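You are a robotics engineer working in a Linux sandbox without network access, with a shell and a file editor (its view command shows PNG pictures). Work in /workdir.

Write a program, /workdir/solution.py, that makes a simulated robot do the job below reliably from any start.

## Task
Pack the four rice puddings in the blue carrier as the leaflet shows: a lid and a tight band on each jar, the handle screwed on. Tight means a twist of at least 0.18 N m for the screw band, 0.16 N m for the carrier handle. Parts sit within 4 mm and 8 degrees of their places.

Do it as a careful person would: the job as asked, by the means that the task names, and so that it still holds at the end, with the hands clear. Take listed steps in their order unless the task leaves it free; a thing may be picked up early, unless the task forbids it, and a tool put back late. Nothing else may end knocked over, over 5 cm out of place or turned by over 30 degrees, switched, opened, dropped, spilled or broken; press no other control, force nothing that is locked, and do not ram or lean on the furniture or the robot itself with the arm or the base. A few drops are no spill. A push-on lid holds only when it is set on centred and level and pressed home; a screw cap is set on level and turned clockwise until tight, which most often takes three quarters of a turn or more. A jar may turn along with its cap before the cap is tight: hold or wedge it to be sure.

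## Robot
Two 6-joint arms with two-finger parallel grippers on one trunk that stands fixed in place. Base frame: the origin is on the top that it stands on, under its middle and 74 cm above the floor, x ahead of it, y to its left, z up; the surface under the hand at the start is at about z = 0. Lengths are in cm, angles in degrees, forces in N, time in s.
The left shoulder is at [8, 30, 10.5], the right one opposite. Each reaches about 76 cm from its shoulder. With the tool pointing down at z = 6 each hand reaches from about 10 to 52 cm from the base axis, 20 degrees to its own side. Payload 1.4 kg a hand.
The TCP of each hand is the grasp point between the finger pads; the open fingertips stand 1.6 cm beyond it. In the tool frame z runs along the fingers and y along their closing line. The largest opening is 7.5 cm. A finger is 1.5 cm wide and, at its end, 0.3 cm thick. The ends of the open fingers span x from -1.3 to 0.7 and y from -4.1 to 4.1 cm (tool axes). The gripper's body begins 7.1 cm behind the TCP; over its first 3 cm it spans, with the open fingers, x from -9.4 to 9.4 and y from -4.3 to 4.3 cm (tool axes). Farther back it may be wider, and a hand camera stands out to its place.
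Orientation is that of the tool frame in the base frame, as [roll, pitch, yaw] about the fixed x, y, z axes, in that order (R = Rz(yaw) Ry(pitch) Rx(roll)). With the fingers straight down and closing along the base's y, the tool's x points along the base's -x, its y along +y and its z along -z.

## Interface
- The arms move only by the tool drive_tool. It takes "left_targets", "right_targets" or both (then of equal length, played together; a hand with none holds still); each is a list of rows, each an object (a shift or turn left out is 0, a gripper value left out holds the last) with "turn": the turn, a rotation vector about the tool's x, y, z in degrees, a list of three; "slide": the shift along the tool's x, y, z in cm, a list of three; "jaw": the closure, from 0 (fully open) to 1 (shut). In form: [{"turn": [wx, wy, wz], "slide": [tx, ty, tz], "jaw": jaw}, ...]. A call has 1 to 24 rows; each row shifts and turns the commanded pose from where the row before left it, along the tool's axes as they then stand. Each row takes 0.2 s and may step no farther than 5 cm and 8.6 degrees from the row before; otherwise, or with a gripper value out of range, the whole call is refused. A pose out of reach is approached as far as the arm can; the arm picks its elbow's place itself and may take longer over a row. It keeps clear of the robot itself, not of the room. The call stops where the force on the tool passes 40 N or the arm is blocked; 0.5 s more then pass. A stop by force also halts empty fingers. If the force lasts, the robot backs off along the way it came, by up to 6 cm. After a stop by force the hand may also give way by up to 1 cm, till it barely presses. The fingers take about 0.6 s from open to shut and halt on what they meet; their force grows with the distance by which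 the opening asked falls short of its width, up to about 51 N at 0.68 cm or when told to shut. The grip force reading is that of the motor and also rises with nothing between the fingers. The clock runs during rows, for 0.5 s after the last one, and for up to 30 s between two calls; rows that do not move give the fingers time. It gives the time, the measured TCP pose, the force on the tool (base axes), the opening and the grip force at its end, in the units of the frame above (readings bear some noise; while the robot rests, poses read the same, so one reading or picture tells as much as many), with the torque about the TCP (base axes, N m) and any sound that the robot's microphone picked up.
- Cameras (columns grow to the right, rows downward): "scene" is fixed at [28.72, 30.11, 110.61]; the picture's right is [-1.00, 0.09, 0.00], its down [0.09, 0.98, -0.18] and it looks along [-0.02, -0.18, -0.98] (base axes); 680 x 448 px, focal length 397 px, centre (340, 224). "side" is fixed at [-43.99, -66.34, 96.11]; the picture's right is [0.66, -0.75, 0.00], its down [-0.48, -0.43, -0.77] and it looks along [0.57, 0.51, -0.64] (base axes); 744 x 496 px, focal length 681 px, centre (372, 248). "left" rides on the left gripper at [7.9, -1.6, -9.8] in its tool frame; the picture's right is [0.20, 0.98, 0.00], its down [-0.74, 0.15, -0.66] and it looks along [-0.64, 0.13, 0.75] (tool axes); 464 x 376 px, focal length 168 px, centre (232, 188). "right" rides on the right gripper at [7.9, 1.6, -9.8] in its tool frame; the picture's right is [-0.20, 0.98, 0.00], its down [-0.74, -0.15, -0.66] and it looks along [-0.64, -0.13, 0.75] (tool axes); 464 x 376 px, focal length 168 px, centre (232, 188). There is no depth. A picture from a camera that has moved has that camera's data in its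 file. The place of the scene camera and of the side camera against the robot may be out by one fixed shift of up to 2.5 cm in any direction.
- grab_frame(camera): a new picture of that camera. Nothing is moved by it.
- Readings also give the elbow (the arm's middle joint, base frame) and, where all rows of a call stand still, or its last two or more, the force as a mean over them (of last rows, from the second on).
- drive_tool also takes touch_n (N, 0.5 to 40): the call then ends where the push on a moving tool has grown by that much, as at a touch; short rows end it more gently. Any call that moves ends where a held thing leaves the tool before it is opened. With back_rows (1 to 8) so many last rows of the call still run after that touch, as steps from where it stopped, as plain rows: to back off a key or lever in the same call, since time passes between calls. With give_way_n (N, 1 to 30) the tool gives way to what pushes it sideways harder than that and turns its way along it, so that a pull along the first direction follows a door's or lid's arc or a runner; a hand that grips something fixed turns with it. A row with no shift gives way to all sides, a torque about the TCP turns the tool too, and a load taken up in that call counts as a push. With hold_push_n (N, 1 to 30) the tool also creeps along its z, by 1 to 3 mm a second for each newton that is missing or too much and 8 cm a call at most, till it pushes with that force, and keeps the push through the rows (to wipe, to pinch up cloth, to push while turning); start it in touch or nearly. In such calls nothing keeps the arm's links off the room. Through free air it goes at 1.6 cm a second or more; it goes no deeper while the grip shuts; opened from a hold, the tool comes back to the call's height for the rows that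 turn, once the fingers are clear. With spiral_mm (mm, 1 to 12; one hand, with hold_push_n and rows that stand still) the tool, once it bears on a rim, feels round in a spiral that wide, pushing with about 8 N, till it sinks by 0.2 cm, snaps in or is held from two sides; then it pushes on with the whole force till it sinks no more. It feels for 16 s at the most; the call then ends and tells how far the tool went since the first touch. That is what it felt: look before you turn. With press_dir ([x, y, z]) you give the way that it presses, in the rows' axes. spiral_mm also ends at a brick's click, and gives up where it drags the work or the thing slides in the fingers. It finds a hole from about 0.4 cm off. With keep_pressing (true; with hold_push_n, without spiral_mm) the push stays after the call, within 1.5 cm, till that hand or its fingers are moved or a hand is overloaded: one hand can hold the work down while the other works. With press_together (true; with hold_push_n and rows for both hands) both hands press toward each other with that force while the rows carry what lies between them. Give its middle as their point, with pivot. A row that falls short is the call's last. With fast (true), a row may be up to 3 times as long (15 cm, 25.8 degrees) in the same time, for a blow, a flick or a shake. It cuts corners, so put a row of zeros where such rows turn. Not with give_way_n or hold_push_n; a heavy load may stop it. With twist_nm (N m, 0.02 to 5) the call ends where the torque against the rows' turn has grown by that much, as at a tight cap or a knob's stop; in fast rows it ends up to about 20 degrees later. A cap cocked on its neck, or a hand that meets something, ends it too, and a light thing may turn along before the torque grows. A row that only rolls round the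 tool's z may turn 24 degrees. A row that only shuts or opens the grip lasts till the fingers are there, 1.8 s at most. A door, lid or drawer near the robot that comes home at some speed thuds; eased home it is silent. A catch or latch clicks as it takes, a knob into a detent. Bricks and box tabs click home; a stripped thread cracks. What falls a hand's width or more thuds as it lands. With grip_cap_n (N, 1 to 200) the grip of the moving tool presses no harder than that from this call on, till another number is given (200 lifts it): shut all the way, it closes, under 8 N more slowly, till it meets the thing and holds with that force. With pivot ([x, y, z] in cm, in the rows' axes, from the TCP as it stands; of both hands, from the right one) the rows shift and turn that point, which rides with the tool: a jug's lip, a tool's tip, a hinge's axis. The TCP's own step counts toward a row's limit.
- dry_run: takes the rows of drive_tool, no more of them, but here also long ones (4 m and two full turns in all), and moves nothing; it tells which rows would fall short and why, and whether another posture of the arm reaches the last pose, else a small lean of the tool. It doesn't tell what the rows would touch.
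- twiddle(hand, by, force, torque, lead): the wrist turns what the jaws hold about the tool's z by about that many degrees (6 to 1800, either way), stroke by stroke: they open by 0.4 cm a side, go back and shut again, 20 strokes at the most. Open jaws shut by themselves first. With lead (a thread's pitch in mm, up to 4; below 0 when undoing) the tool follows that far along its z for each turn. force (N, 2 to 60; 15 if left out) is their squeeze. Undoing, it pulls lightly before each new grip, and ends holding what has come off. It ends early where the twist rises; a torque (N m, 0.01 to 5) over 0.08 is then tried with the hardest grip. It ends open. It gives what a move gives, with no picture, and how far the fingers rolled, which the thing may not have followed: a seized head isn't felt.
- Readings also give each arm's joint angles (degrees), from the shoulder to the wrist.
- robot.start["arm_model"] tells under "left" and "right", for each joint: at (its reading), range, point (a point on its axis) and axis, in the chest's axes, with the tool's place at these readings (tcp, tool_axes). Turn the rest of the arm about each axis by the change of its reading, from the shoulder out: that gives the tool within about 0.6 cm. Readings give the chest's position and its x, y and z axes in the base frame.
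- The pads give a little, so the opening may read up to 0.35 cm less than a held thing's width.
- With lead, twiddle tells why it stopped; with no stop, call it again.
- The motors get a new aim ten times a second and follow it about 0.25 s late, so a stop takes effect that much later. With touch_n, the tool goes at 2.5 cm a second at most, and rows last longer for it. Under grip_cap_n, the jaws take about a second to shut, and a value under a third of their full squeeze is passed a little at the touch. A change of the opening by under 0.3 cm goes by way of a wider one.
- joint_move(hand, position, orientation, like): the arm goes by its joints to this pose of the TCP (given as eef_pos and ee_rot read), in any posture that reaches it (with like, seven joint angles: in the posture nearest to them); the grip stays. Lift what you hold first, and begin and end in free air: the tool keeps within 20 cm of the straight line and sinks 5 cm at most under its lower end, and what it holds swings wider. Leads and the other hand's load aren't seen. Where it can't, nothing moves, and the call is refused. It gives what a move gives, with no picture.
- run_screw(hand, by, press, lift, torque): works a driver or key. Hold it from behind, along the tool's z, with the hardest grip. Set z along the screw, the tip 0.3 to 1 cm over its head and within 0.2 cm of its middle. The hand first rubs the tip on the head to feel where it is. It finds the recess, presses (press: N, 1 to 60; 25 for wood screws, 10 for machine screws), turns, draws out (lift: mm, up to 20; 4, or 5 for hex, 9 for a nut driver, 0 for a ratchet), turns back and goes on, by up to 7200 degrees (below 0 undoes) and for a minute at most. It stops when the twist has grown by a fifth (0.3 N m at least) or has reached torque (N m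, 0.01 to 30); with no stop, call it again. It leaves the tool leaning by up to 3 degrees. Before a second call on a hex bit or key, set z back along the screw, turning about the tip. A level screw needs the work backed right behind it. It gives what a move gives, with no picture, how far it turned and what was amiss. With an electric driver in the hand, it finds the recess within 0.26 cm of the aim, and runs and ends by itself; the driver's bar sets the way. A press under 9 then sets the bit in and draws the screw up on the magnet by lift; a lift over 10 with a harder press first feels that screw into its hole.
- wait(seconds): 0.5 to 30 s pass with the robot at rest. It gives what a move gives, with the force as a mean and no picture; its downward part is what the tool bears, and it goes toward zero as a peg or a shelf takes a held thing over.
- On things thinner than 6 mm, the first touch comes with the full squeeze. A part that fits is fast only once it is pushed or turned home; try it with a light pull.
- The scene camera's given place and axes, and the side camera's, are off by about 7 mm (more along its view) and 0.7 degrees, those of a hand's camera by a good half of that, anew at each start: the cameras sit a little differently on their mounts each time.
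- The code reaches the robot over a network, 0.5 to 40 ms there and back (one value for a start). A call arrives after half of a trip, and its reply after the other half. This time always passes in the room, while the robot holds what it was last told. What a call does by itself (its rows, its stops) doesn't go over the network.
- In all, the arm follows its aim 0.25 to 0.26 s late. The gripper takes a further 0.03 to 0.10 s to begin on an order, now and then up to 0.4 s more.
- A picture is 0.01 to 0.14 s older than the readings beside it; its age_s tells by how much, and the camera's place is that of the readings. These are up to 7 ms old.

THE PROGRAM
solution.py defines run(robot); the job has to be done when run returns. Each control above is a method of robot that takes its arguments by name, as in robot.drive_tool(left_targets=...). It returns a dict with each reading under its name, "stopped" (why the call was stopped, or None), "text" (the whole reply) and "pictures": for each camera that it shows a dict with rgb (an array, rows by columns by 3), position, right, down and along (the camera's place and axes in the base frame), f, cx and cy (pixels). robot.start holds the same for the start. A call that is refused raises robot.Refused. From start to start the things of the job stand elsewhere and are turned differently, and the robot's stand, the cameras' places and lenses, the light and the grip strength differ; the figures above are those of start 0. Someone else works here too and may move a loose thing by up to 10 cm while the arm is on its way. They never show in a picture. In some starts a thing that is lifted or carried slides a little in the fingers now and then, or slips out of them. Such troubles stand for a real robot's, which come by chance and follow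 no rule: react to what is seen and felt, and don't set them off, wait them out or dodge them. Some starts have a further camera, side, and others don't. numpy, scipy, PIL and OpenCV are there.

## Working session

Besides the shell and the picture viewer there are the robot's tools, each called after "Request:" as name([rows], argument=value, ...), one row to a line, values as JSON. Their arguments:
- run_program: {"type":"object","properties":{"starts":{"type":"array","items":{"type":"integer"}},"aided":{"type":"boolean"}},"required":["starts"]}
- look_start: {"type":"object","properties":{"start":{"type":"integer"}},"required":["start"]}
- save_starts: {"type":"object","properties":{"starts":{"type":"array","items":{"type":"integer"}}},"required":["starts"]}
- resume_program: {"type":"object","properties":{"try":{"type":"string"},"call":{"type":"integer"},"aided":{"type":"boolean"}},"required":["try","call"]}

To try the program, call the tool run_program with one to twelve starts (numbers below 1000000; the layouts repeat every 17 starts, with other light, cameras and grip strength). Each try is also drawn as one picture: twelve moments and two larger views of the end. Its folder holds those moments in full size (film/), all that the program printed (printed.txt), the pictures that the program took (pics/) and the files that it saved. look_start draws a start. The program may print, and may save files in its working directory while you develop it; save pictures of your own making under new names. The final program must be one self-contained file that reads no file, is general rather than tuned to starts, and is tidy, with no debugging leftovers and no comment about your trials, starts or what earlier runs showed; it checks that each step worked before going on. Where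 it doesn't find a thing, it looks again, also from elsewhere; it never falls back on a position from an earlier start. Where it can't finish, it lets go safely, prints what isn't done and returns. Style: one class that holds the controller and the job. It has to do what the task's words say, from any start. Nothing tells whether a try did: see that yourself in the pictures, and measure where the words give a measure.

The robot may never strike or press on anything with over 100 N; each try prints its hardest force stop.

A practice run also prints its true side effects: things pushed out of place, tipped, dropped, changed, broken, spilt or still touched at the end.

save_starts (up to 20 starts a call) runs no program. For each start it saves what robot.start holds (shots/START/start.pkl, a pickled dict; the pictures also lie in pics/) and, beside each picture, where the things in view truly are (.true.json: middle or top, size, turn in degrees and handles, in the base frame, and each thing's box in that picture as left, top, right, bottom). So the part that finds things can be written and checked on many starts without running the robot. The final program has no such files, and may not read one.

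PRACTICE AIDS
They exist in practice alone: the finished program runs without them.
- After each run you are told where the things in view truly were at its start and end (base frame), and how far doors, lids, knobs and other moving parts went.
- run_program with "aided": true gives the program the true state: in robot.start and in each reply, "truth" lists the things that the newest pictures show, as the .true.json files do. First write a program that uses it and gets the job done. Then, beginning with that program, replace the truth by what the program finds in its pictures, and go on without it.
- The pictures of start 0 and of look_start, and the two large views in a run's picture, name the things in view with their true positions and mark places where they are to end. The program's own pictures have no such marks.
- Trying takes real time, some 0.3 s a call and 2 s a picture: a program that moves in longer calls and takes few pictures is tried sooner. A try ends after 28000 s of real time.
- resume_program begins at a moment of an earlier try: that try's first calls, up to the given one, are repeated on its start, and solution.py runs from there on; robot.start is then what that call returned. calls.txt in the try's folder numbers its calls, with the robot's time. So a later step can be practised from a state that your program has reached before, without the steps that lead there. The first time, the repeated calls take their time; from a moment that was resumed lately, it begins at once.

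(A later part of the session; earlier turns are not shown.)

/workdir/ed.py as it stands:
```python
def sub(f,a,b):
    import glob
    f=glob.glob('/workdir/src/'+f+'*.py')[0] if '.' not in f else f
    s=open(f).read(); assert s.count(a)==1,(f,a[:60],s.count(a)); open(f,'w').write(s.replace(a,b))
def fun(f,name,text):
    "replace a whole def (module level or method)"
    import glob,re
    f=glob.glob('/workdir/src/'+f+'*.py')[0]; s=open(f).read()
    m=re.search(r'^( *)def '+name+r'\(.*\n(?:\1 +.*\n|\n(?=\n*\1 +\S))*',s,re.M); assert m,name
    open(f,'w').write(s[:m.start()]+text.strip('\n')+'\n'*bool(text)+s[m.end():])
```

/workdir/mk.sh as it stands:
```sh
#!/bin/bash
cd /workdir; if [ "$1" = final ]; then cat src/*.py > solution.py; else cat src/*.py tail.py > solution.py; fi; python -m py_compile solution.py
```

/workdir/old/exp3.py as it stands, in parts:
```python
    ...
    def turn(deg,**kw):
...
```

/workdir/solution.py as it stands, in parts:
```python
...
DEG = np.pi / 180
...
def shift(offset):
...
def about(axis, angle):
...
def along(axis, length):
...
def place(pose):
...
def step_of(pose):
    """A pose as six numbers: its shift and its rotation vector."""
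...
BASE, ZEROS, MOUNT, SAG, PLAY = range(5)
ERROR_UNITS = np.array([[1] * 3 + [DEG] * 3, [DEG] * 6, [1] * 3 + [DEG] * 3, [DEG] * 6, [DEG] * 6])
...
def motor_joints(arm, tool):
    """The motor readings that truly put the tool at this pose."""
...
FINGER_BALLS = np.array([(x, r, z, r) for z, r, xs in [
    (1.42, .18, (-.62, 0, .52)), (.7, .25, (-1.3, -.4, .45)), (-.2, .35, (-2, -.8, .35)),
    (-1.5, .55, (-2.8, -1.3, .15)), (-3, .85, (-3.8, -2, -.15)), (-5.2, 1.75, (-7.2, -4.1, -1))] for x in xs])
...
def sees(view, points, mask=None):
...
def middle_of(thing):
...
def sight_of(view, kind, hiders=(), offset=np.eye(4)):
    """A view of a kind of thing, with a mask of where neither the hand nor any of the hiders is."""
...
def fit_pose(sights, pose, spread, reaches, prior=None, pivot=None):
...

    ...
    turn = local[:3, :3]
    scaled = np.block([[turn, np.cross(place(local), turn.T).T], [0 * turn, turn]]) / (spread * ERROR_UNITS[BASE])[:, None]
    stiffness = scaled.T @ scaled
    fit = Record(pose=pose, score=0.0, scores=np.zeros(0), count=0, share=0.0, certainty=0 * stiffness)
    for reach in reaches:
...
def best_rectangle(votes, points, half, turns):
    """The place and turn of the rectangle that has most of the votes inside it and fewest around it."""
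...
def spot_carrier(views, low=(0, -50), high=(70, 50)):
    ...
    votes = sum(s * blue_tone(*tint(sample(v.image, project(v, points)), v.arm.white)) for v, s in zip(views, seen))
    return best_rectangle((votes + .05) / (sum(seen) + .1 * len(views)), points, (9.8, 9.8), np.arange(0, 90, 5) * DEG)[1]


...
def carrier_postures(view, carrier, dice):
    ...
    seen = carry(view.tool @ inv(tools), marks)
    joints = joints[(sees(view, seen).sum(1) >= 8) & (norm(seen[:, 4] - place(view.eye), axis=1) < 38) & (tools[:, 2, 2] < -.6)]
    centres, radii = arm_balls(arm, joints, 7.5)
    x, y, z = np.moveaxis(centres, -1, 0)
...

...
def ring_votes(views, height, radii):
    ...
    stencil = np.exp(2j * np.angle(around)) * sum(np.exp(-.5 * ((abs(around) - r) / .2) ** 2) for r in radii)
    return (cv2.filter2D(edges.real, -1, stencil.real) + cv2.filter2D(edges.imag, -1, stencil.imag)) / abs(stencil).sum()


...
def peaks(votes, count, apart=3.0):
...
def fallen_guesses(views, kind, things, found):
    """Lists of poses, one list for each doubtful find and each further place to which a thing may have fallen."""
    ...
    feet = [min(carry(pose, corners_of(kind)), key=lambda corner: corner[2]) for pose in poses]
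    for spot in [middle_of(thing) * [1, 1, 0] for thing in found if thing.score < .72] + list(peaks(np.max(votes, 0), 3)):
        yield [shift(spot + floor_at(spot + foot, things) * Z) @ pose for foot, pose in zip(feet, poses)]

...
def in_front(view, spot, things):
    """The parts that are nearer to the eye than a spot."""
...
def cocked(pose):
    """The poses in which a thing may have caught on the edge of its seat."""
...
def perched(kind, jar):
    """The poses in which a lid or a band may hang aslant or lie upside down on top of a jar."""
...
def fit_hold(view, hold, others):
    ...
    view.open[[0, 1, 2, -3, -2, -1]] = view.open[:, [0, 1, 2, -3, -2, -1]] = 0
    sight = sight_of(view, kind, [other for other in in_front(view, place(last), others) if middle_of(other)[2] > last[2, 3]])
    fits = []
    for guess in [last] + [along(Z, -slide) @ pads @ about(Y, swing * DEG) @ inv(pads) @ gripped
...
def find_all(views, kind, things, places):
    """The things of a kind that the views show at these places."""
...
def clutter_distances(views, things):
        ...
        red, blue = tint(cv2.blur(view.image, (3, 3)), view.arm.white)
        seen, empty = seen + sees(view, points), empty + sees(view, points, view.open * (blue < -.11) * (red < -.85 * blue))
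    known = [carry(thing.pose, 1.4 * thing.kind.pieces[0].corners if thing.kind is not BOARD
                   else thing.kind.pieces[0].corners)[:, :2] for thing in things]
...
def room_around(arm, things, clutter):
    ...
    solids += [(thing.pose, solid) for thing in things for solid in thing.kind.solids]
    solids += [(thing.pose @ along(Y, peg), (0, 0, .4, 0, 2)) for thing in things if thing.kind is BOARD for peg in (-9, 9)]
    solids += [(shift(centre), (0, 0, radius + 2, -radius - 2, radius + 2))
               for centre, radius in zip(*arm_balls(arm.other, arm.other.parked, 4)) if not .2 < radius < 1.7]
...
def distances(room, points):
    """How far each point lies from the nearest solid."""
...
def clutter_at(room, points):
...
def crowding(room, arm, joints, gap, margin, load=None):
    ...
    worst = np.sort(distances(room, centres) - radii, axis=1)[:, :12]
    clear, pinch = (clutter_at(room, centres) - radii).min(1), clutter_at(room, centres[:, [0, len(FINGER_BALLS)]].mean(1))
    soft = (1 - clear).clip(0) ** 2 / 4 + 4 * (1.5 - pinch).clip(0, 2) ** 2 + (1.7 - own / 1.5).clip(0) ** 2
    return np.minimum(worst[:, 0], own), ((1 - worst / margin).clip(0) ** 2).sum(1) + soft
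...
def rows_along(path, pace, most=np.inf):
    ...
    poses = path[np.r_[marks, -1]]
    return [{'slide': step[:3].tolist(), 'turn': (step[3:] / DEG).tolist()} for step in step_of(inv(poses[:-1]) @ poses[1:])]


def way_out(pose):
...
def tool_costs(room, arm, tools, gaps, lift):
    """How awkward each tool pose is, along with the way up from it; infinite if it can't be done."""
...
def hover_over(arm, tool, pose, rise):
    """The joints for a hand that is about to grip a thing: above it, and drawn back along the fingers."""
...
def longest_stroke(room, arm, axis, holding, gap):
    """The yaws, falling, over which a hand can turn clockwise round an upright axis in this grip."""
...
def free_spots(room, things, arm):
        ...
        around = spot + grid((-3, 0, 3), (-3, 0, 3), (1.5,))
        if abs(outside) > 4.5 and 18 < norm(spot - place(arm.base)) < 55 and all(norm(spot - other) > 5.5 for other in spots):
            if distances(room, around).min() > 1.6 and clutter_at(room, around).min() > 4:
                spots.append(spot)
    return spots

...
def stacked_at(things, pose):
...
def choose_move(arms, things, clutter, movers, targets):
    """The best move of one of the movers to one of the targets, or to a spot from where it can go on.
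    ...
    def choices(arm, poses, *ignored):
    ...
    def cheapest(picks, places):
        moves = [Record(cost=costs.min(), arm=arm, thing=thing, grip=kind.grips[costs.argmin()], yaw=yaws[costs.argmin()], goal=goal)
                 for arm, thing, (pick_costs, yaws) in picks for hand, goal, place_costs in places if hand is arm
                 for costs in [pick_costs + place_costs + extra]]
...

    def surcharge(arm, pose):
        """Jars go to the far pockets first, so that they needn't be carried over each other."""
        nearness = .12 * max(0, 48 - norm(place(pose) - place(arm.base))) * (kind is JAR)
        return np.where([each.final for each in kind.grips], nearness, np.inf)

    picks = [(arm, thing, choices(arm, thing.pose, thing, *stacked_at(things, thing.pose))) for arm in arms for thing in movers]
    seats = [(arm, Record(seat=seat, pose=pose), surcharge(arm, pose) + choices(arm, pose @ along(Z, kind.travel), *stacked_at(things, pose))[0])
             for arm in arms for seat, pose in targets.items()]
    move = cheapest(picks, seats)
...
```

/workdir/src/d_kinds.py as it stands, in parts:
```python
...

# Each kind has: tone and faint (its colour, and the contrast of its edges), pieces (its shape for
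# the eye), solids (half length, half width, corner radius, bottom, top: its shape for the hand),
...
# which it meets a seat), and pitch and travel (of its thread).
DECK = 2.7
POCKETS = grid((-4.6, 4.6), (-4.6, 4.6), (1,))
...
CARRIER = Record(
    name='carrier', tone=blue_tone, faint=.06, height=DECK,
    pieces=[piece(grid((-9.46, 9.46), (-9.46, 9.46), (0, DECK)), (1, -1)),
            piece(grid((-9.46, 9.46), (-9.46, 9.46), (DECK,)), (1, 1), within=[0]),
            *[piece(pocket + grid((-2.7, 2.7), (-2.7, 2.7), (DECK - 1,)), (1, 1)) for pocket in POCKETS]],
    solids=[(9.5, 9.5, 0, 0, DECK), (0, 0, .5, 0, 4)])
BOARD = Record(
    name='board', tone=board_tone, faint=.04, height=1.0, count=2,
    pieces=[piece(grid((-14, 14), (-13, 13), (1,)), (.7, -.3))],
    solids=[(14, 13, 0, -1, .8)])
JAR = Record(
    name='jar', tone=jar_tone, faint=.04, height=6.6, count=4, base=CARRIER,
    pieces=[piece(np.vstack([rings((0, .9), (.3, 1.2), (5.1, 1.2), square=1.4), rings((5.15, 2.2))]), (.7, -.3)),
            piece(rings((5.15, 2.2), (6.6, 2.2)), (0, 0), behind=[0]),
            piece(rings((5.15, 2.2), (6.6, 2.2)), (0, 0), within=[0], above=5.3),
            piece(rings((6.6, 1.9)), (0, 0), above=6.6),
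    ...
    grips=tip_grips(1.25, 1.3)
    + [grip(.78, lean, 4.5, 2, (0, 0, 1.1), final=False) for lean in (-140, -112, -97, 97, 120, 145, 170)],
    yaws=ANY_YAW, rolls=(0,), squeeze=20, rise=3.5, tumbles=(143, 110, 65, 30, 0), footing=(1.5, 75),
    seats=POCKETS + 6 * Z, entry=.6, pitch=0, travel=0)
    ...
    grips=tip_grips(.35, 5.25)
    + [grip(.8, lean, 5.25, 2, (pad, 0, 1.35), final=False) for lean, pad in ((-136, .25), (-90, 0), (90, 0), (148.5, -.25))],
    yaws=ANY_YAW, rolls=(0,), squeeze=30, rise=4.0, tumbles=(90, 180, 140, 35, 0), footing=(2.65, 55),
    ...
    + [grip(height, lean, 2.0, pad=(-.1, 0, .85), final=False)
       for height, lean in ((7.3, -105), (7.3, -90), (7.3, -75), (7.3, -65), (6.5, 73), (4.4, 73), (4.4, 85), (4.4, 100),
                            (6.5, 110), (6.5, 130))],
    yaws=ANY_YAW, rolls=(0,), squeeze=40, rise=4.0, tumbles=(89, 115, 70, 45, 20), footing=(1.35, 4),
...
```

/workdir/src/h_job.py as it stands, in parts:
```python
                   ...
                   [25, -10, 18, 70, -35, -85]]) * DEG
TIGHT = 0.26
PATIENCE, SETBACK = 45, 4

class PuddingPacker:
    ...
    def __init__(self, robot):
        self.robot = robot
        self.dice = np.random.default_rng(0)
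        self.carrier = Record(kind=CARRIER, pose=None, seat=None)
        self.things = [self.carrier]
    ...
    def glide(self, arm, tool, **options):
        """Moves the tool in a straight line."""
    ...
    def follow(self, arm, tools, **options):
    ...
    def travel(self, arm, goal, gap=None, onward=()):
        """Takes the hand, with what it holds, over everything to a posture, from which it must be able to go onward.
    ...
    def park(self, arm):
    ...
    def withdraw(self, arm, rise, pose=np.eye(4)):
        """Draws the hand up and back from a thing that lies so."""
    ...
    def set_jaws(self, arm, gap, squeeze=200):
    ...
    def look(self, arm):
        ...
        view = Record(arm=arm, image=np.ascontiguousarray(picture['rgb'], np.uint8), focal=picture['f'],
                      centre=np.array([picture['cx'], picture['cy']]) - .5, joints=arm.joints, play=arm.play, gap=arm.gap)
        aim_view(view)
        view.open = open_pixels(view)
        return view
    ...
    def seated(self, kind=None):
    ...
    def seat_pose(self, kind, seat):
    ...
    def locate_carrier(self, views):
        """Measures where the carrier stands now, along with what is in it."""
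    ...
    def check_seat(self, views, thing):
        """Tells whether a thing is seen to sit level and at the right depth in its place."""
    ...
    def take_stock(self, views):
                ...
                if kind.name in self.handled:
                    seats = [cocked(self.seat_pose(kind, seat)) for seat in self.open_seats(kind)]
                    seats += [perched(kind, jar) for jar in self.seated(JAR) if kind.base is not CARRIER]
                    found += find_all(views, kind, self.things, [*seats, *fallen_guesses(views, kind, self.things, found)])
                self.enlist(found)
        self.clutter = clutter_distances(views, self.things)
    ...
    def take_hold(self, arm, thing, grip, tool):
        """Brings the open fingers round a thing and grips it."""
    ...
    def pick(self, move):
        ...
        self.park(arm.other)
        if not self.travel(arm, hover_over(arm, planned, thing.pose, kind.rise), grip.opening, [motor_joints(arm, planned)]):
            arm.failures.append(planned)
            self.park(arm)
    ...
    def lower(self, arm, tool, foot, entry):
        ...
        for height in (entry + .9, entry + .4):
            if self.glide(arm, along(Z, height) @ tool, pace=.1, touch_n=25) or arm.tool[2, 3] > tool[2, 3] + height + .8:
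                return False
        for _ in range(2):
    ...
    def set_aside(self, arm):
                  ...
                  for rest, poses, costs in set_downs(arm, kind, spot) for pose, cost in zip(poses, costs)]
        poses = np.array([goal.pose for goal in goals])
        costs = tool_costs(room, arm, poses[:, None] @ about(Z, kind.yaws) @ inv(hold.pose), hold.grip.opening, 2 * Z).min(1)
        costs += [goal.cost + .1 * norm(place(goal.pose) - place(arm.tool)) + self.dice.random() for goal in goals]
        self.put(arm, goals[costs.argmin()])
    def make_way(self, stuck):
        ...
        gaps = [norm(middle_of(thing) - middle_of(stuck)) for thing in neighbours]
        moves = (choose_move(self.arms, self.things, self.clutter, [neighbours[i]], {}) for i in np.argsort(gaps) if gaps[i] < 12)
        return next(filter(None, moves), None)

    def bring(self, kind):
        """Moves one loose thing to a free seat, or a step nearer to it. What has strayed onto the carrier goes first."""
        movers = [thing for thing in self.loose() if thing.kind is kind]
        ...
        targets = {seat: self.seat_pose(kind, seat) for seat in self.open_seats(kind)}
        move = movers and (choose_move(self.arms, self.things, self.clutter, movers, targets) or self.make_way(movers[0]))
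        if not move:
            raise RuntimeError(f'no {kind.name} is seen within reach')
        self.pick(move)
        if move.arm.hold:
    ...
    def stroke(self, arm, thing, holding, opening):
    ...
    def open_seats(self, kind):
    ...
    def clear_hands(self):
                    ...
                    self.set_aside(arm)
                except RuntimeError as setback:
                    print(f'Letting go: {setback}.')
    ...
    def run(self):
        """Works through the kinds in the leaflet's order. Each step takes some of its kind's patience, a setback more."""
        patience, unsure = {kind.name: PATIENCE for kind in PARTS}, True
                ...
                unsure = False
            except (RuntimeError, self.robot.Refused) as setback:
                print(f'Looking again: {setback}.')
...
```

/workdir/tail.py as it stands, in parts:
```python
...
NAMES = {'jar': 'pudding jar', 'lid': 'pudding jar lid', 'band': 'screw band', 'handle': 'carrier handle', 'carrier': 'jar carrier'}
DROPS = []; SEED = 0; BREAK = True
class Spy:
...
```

```bash
cd /workdir && python - <<'E'
from ed import *
import re
sub('c',"""    scaled = np.block([[turn, np.cross(place(local), turn.T).T], [0 * turn, turn]]) / (spread * ERROR_UNITS[BASE])[:, None]
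""","""    scaled = np.block([[turn, np.cross(place(local), turn.T).T], [0 * turn, turn]])
    scaled /= (spread * ERROR_UNITS[BASE])[:, None]
""")
s=open('src/d_kinds.py').read(); a=s.index('# Each kind has:'); b=s.index('DECK = 2.7')
s=s[:a]+"""# What is known of each kind of thing:
#   tone, faint     its colour, and the contrast at which its edges begin to count
#   pieces          its shape for the eye
#   solids          its shape for the hand: half length, half width, corner radius, bottom, top
#   grips, yaws     how it can be held
#   squeeze, rise   the jaws' force on it, and the length of the fingers' way out
#   tumbles, rolls  the tilts and turns at which it may lie after a fall; it can be laid down at the first tilt
#   footing         the edge on which it rocks, and the tilt from which it surely rights itself
#   base, seats     what it goes on, and where in the carrier
#   entry           the height at which it meets a seat
#   pitch, travel   of its thread
"""+s[b:]; open('src/d_kinds.py','w').write(s)
sub('d',"final=False) for lean, pad in ((-136","final=False)\n       for lean, pad in ((-136")
sub('d',"""(6.5, 73), (4.4, 73), (4.4, 85), (4.4, 100),
                            (6.5, 110)""","""(6.5, 73),
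                            (4.4, 73), (4.4, 85), (4.4, 100), (6.5, 110)""")
sub('e',"""    return best_rectangle((votes + .05) / (sum(seen) + .1 * len(views)), points, (9.8, 9.8), np.arange(0, 90, 5) * DEG)[1]
""","""    votes = (votes + .05) / (sum(seen) + .1 * len(views))
    return best_rectangle(votes, points, (9.8, 9.8), np.arange(0, 90, 5) * DEG)[1]
""")
sub('e',"""    joints = joints[(sees(view, seen).sum(1) >= 8) & (norm(seen[:, 4] - place(view.eye), axis=1) < 38) & (tools[:, 2, 2] < -.6)]
""","""    near = norm(seen[:, 4] - place(view.eye), axis=1) < 38
    joints = joints[near & (sees(view, seen).sum(1) >= 8) & (tools[:, 2, 2] < -.6)]
""")
sub('f',"""    return (cv2.filter2D(edges.real, -1, stencil.real) + cv2.filter2D(edges.imag, -1, stencil.imag)) / abs(stencil).sum()
""","""    stencil /= abs(stencil).sum()
    return cv2.filter2D(edges.real, -1, stencil.real) + cv2.filter2D(edges.imag, -1, stencil.imag)
""")
sub('f',"""    for spot in [middle_of(thing) * [1, 1, 0] for thing in found if thing.score < .72] + list(peaks(np.max(votes, 0), 3)):
""","""    doubtful = [middle_of(thing) * [1, 1, 0] for thing in found if thing.score < .72]
    for spot in (*doubtful, *peaks(np.max(votes, 0), 3)):
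""")
sub('f',"""    sight = sight_of(view, kind, [other for other in in_front(view, place(last), others) if middle_of(other)[2] > last[2, 3]])
""","""    higher = [other for other in others if middle_of(other)[2] > last[2, 3]]
    sight = sight_of(view, kind, in_front(view, place(last), higher))
""")
sub('f',"""        seen, empty = seen + sees(view, points), empty + sees(view, points, view.open * (blue < -.11) * (red < -.85 * blue))
""","""        seen = seen + sees(view, points)
        empty = empty + sees(view, points, view.open * (blue < -.11) * (red < -.85 * blue))
""")
sub('g',"""(0, 0, .4, 0, 2)) for thing in things if thing.kind is BOARD for peg in (-9, 9)]""","""(0, 0, .4, 0, 2))
               for thing in things if thing.kind is BOARD for peg in (-9, 9)]""")
sub('g',"""    clear, pinch = (clutter_at(room, centres) - radii).min(1), clutter_at(room, centres[:, [0, len(FINGER_BALLS)]].mean(1))
""","""    clear = (clutter_at(room, centres) - radii).min(1)
    pinch = clutter_at(room, centres[:, [0, len(FINGER_BALLS)]].mean(1))
""")
sub('g',"""    return [{'slide': step[:3].tolist(), 'turn': (step[3:] / DEG).tolist()} for step in step_of(inv(poses[:-1]) @ poses[1:])]
""","""    return [{'slide': step[:3].tolist(), 'turn': (step[3:] / DEG).tolist()}
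            for step in step_of(inv(poses[:-1]) @ poses[1:])]
""")
sub('g',"""        if abs(outside) > 4.5 and 18 < norm(spot - place(arm.base)) < 55 and all(norm(spot - other) > 5.5 for other in spots):
            if distances(room, around).min() > 1.6 and clutter_at(room, around).min() > 4:
                spots.append(spot)
""","""        if (abs(outside) > 4.5 and 18 < norm(spot - place(arm.base)) < 55
                and all(norm(spot - other) > 5.5 for other in spots)
                and distances(room, around).min() > 1.6 and clutter_at(room, around).min() > 4):
            spots.append(spot)
""")
sub('g',"""        moves = [Record(cost=costs.min(), arm=arm, thing=thing, grip=kind.grips[costs.argmin()], yaw=yaws[costs.argmin()], goal=goal)
""","""        moves = [Record(cost=costs.min(), arm=arm, thing=thing, goal=goal,
                        grip=kind.grips[costs.argmin()], yaw=yaws[costs.argmin()])
""")
sub('g','''    def surcharge(arm, pose):
        """Jars go to the far pockets first, so that they needn't be carried over each other."""
        nearness = .12 * max(0, 48 - norm(place(pose) - place(arm.base))) * (kind is JAR)
        return np.where([each.final for each in kind.grips], nearness, np.inf)

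    picks = [(arm, thing, choices(arm, thing.pose, thing, *stacked_at(things, thing.pose))) for arm in arms for thing in movers]
    seats = [(arm, Record(seat=seat, pose=pose), surcharge(arm, pose) + choices(arm, pose @ along(Z, kind.travel), *stacked_at(things, pose))[0])
''','''    def seat_costs(arm, pose):
        """Jars go to the far pockets first, so that they needn't be carried over each other."""
        costs = choices(arm, pose @ along(Z, kind.travel), *stacked_at(things, pose))[0]
        costs += .12 * max(0, 48 - norm(place(pose) - place(arm.base))) * (kind is JAR)
        return np.where([each.final for each in kind.grips], costs, np.inf)

    picks = [(arm, thing, choices(arm, thing.pose, thing, *stacked_at(things, thing.pose)))
             for arm in arms for thing in movers]
    seats = [(arm, Record(seat=seat, pose=pose), seat_costs(arm, pose))
''')
sub('h',"""                      centre=np.array([picture['cx'], picture['cy']]) - .5, joints=arm.joints, play=arm.play, gap=arm.gap)
""","""                      centre=np.array([picture['cx'], picture['cy']]) - .5,
                      joints=arm.joints, play=arm.play, gap=arm.gap)
""")
sub('h',"""                    seats = [cocked(self.seat_pose(kind, seat)) for seat in self.open_seats(kind)]
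                    seats += [perched(kind, jar) for jar in self.seated(JAR) if kind.base is not CARRIER]
                    found += find_all(views, kind, self.things, [*seats, *fallen_guesses(views, kind, self.things, found)])
""","""                    places = [cocked(self.seat_pose(kind, seat)) for seat in self.open_seats(kind)]
                    places += [perched(kind, jar) for jar in self.seated(JAR) if kind.base is not CARRIER]
                    places += fallen_guesses(views, kind, self.things, found)
                    found += find_all(views, kind, self.things, places)
""")
sub('h',"""        if not self.travel(arm, hover_over(arm, planned, thing.pose, kind.rise), grip.opening, [motor_joints(arm, planned)]):
""","""        hover = hover_over(arm, planned, thing.pose, kind.rise)
        if not self.travel(arm, hover, grip.opening, [motor_joints(arm, planned)]):
""")
sub('h',"""            if self.glide(arm, along(Z, height) @ tool, pace=.1, touch_n=25) or arm.tool[2, 3] > tool[2, 3] + height + .8:
""","""            goal = along(Z, height) @ tool
            if self.glide(arm, goal, pace=.1, touch_n=25) or arm.tool[2, 3] > goal[2, 3] + .8:
""")
sub('h',"""        poses = np.array([goal.pose for goal in goals])
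        costs = tool_costs(room, arm, poses[:, None] @ about(Z, kind.yaws) @ inv(hold.pose), hold.grip.opening, 2 * Z).min(1)
""","""        tools = np.array([goal.pose @ about(Z, kind.yaws) @ inv(hold.pose) for goal in goals])
        costs = tool_costs(room, arm, tools, hold.grip.opening, 2 * Z).min(1)
""")
sub('h',"""[neighbours[i]], {}) for i in np.argsort(gaps) if gaps[i] < 12)""","""[neighbours[i]], {})
                 for i in np.argsort(gaps) if gaps[i] < 12)""")
sub('h',"""Moves one loose thing to a free seat, or a step nearer to it. What has strayed onto the carrier goes first.""","""Moves one loose thing to a free seat, or a step nearer. What has strayed onto the carrier goes first.""")
sub('h',"""        move = movers and (choose_move(self.arms, self.things, self.clutter, movers, targets) or self.make_way(movers[0]))
        if not move:
            raise RuntimeError(f'no {kind.name} is seen within reach')
""","""        if not movers:
            raise RuntimeError(f'no loose {kind.name} is seen')
        move = choose_move(self.arms, self.things, self.clutter, movers, targets) or self.make_way(movers[0])
        if not move:
            raise RuntimeError(f'no {kind.name} can be gripped where it lies')
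""")
fun('h','screw','''
    def reach_for_turning(self, thing):
        """Brings the hand that has the longest stroke over a seated thing. Gives its arm, grip and first yaw."""
        kind, axis, options = thing.kind, shift(place(thing.pose)), []
        for arm in self.arms:
            room, at_hand = self.room(arm, *stacked_at(self.things, axis)), norm(place(arm.tool) - place(axis)) < 20
            for grip in (grip for grip in kind.grips if grip.final):
                yaws = longest_stroke(room, arm, axis, grip.pose, grip.opening)
                if len(yaws) > 4:
                    options.append((min(len(yaws), 32) - 3 * grip.cost + 3 * at_hand, arm, grip, yaws[0]))
        for _, arm, grip, start in sorted(options, key=lambda option: -option[0]):
            self.park(arm.other)
            if self.travel(arm, hover_over(arm, axis @ about(Z, start) @ grip.pose, axis, kind.rise), grip.opening):
                return arm, grip, start
        raise RuntimeError(f'there is no room to turn the {kind.name}')

    def screw(self, thing):
        """Turns a seated thing, stroke by stroke, till the twist stops it twice at the same angle."""
        kind, (arm, grip, start) = thing.kind, self.reach_for_turning(thing)
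        self.locate_carrier([self.look(arm)])
        stops, lowest = 0, thing.height - kind.pitch - 2 * kind.travel
        while True:
            self.take_hold(arm, thing, grip, shift(place(thing.pose)) @ about(Z, start) @ grip.pose)
            trouble, turned = self.stroke(arm, thing, grip.pose, grip.opening)
            stops = 0 if not trouble else stops + 1 if turned < 20 * DEG else 1
            self.set_jaws(arm, grip.opening, kind.squeeze)
            if stops == 2 or thing.height < lowest:
                break
            back = about(Z, np.linspace(start - turned, start, 400))
            self.follow(arm, shift(place(thing.pose)) @ back @ grip.pose, trust=.4)
        self.withdraw(arm, kind.rise)
        view = self.look(arm)
        self.locate_carrier([view])
        thing.done = stops == 2 and thing.height < .3 * kind.travel
        if not (self.check_seat([view], thing) and thing.done):
            raise RuntimeError(f'the {kind.name} does not sit right')
''')
sub('h',"""Works through the kinds in the leaflet's order. Each step takes some of its kind's patience, a setback more.""","""Works through the kinds in the leaflet's order. Each step costs its kind some patience, a setback more.""")
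sub('h',"TIGHT = 0.26\n","TIGHT = 0.26  # N m: well over the 0.18 and 0.16 that are asked, as the reading includes some friction\n")
s=open('src/h_job.py').read()
s=s.replace("except (RuntimeError, self.robot.Refused) as setback","except self.setbacks as setback").replace("except RuntimeError as setback","except self.setbacks as setback")
s=s.replace("        self.robot = robot\n","        self.robot = robot\n        self.setbacks = RuntimeError, ValueError, robot.Refused\n")
open('src/h_job.py','w').write(s)
E
awk 'length>120 {print FILENAME":"FNR": "$0}' src/*.py; ./mk.sh final; python -m pyflakes solution.py 2>&1 | head; python - <<'E'
import ast,re
s=open('/workdir/solution.py').read(); t=ast.parse(s)
names=[n.name for n in ast.walk(t) if isinstance(n,ast.FunctionDef)]+[x.id for n in t.body if isinstance(n,ast.Assign) for x in ast.walk(n.targets[0]) if isinstance(x,ast.Name)]
print([n for n in names if len(re.findall(r'\b'+n+r'\b',s))<2])
E
grep -n "view.score" solution.py; python t6.py runs/009_start{0,3,5,8,11}
```

```text
python3.13: No module named pyflakes
['__init__']
613:            view.score = fit.score
0 |l20:2h17 l20:2h16 l20:3h10 l20:3h16 |r18:0 l18:0 r26:0 l18:0 |r26:0 r26:0 l26:1 l34:1 |r85:15R[ 30. -22.] t89 r48:3 14s
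3 |l28:1h10 r28:1h10 l20:1h10 l20:2h16 |r18:0 l18:0 r26:0 r34:1 |r18:0 r18:0 r26:0 r34:1 |l-65:7R[16.  6.] t0 l24:0 10s
5 |l20:1h11 l20:1h12 l20:2h12 l-40:10h12 |l18:0 l18:0 l34:1 r34:2 |l26:0 l26:1 l34:1 r34:2 |l24:0 8s
8 |l20:3h19 l20:3h10 l20:3h16 l-50:17R[22. -9.] t18h16 r28:1h14 |r18:0 r26:0 l18:0 r34:0 |r18:0 r26:0 l18:1 r34:1 |r100:16R[ 22. -18.] t89 r48:4 19s
11 |r20:1h10 l28:1h13 l20:1h10 l10:2h16 |r18:0 r26:0 r26:0 r34:0 |r18:0 r18:0 r26:0 l34:1 |r100:14R[ 31. -28.] t89 r48:3 15s
```

```bash
cd /workdir && python - <<'E'
from ed import *
sub('e',"            view.score = fit.score\n","")
sub('tail.py',"BREAK = True","BREAK = False")
E
./mk.sh final && rm -rf src_019 && cp -r src src_019; tail -42 solution.py
```

```text
    def clear_hands(self):
        for arm in self.arms:
            if arm.hold:
                try:
                    self.set_aside(arm)
                except self.setbacks as setback:
                    print(f'Letting go: {setback}.')
            if arm.hold:
                self.let_go(arm)
            if abs(arm.joints - arm.parked).max() > 5 * DEG:
                self.withdraw(arm, 4)
                self.park(arm)

    def run(self):
        """Works through the kinds in the leaflet's order. Each step costs its kind some patience, a setback more."""
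        patience, unsure = {kind.name: PATIENCE for kind in PARTS}, True
        while due := [kind for kind in self.unfinished() if patience[kind.name] > 0]:
            try:
                if self.clutter is None:
                    self.prepare()
                elif unsure:
                    self.clear_hands()
                    self.survey()
                else:
                    self.advance(due[0])
                unsure = False
            except self.setbacks as setback:
                print(f'Looking again: {setback}.')
                unsure = True
            patience[due[0].name] -= SETBACK if unsure else 1
        try:
            self.clear_hands()
        except self.setbacks as setback:
            print(f'Not done: the hands are not clear, as {setback}.')
        for kind in PARTS:
            count = sum(thing.done for thing in self.seated(kind))
            if count < kind.count:
                print(f'Not done: {kind.count - count} of {kind.count} {kind.name}s.')


def run(robot):
    PuddingPacker(robot).run()
```

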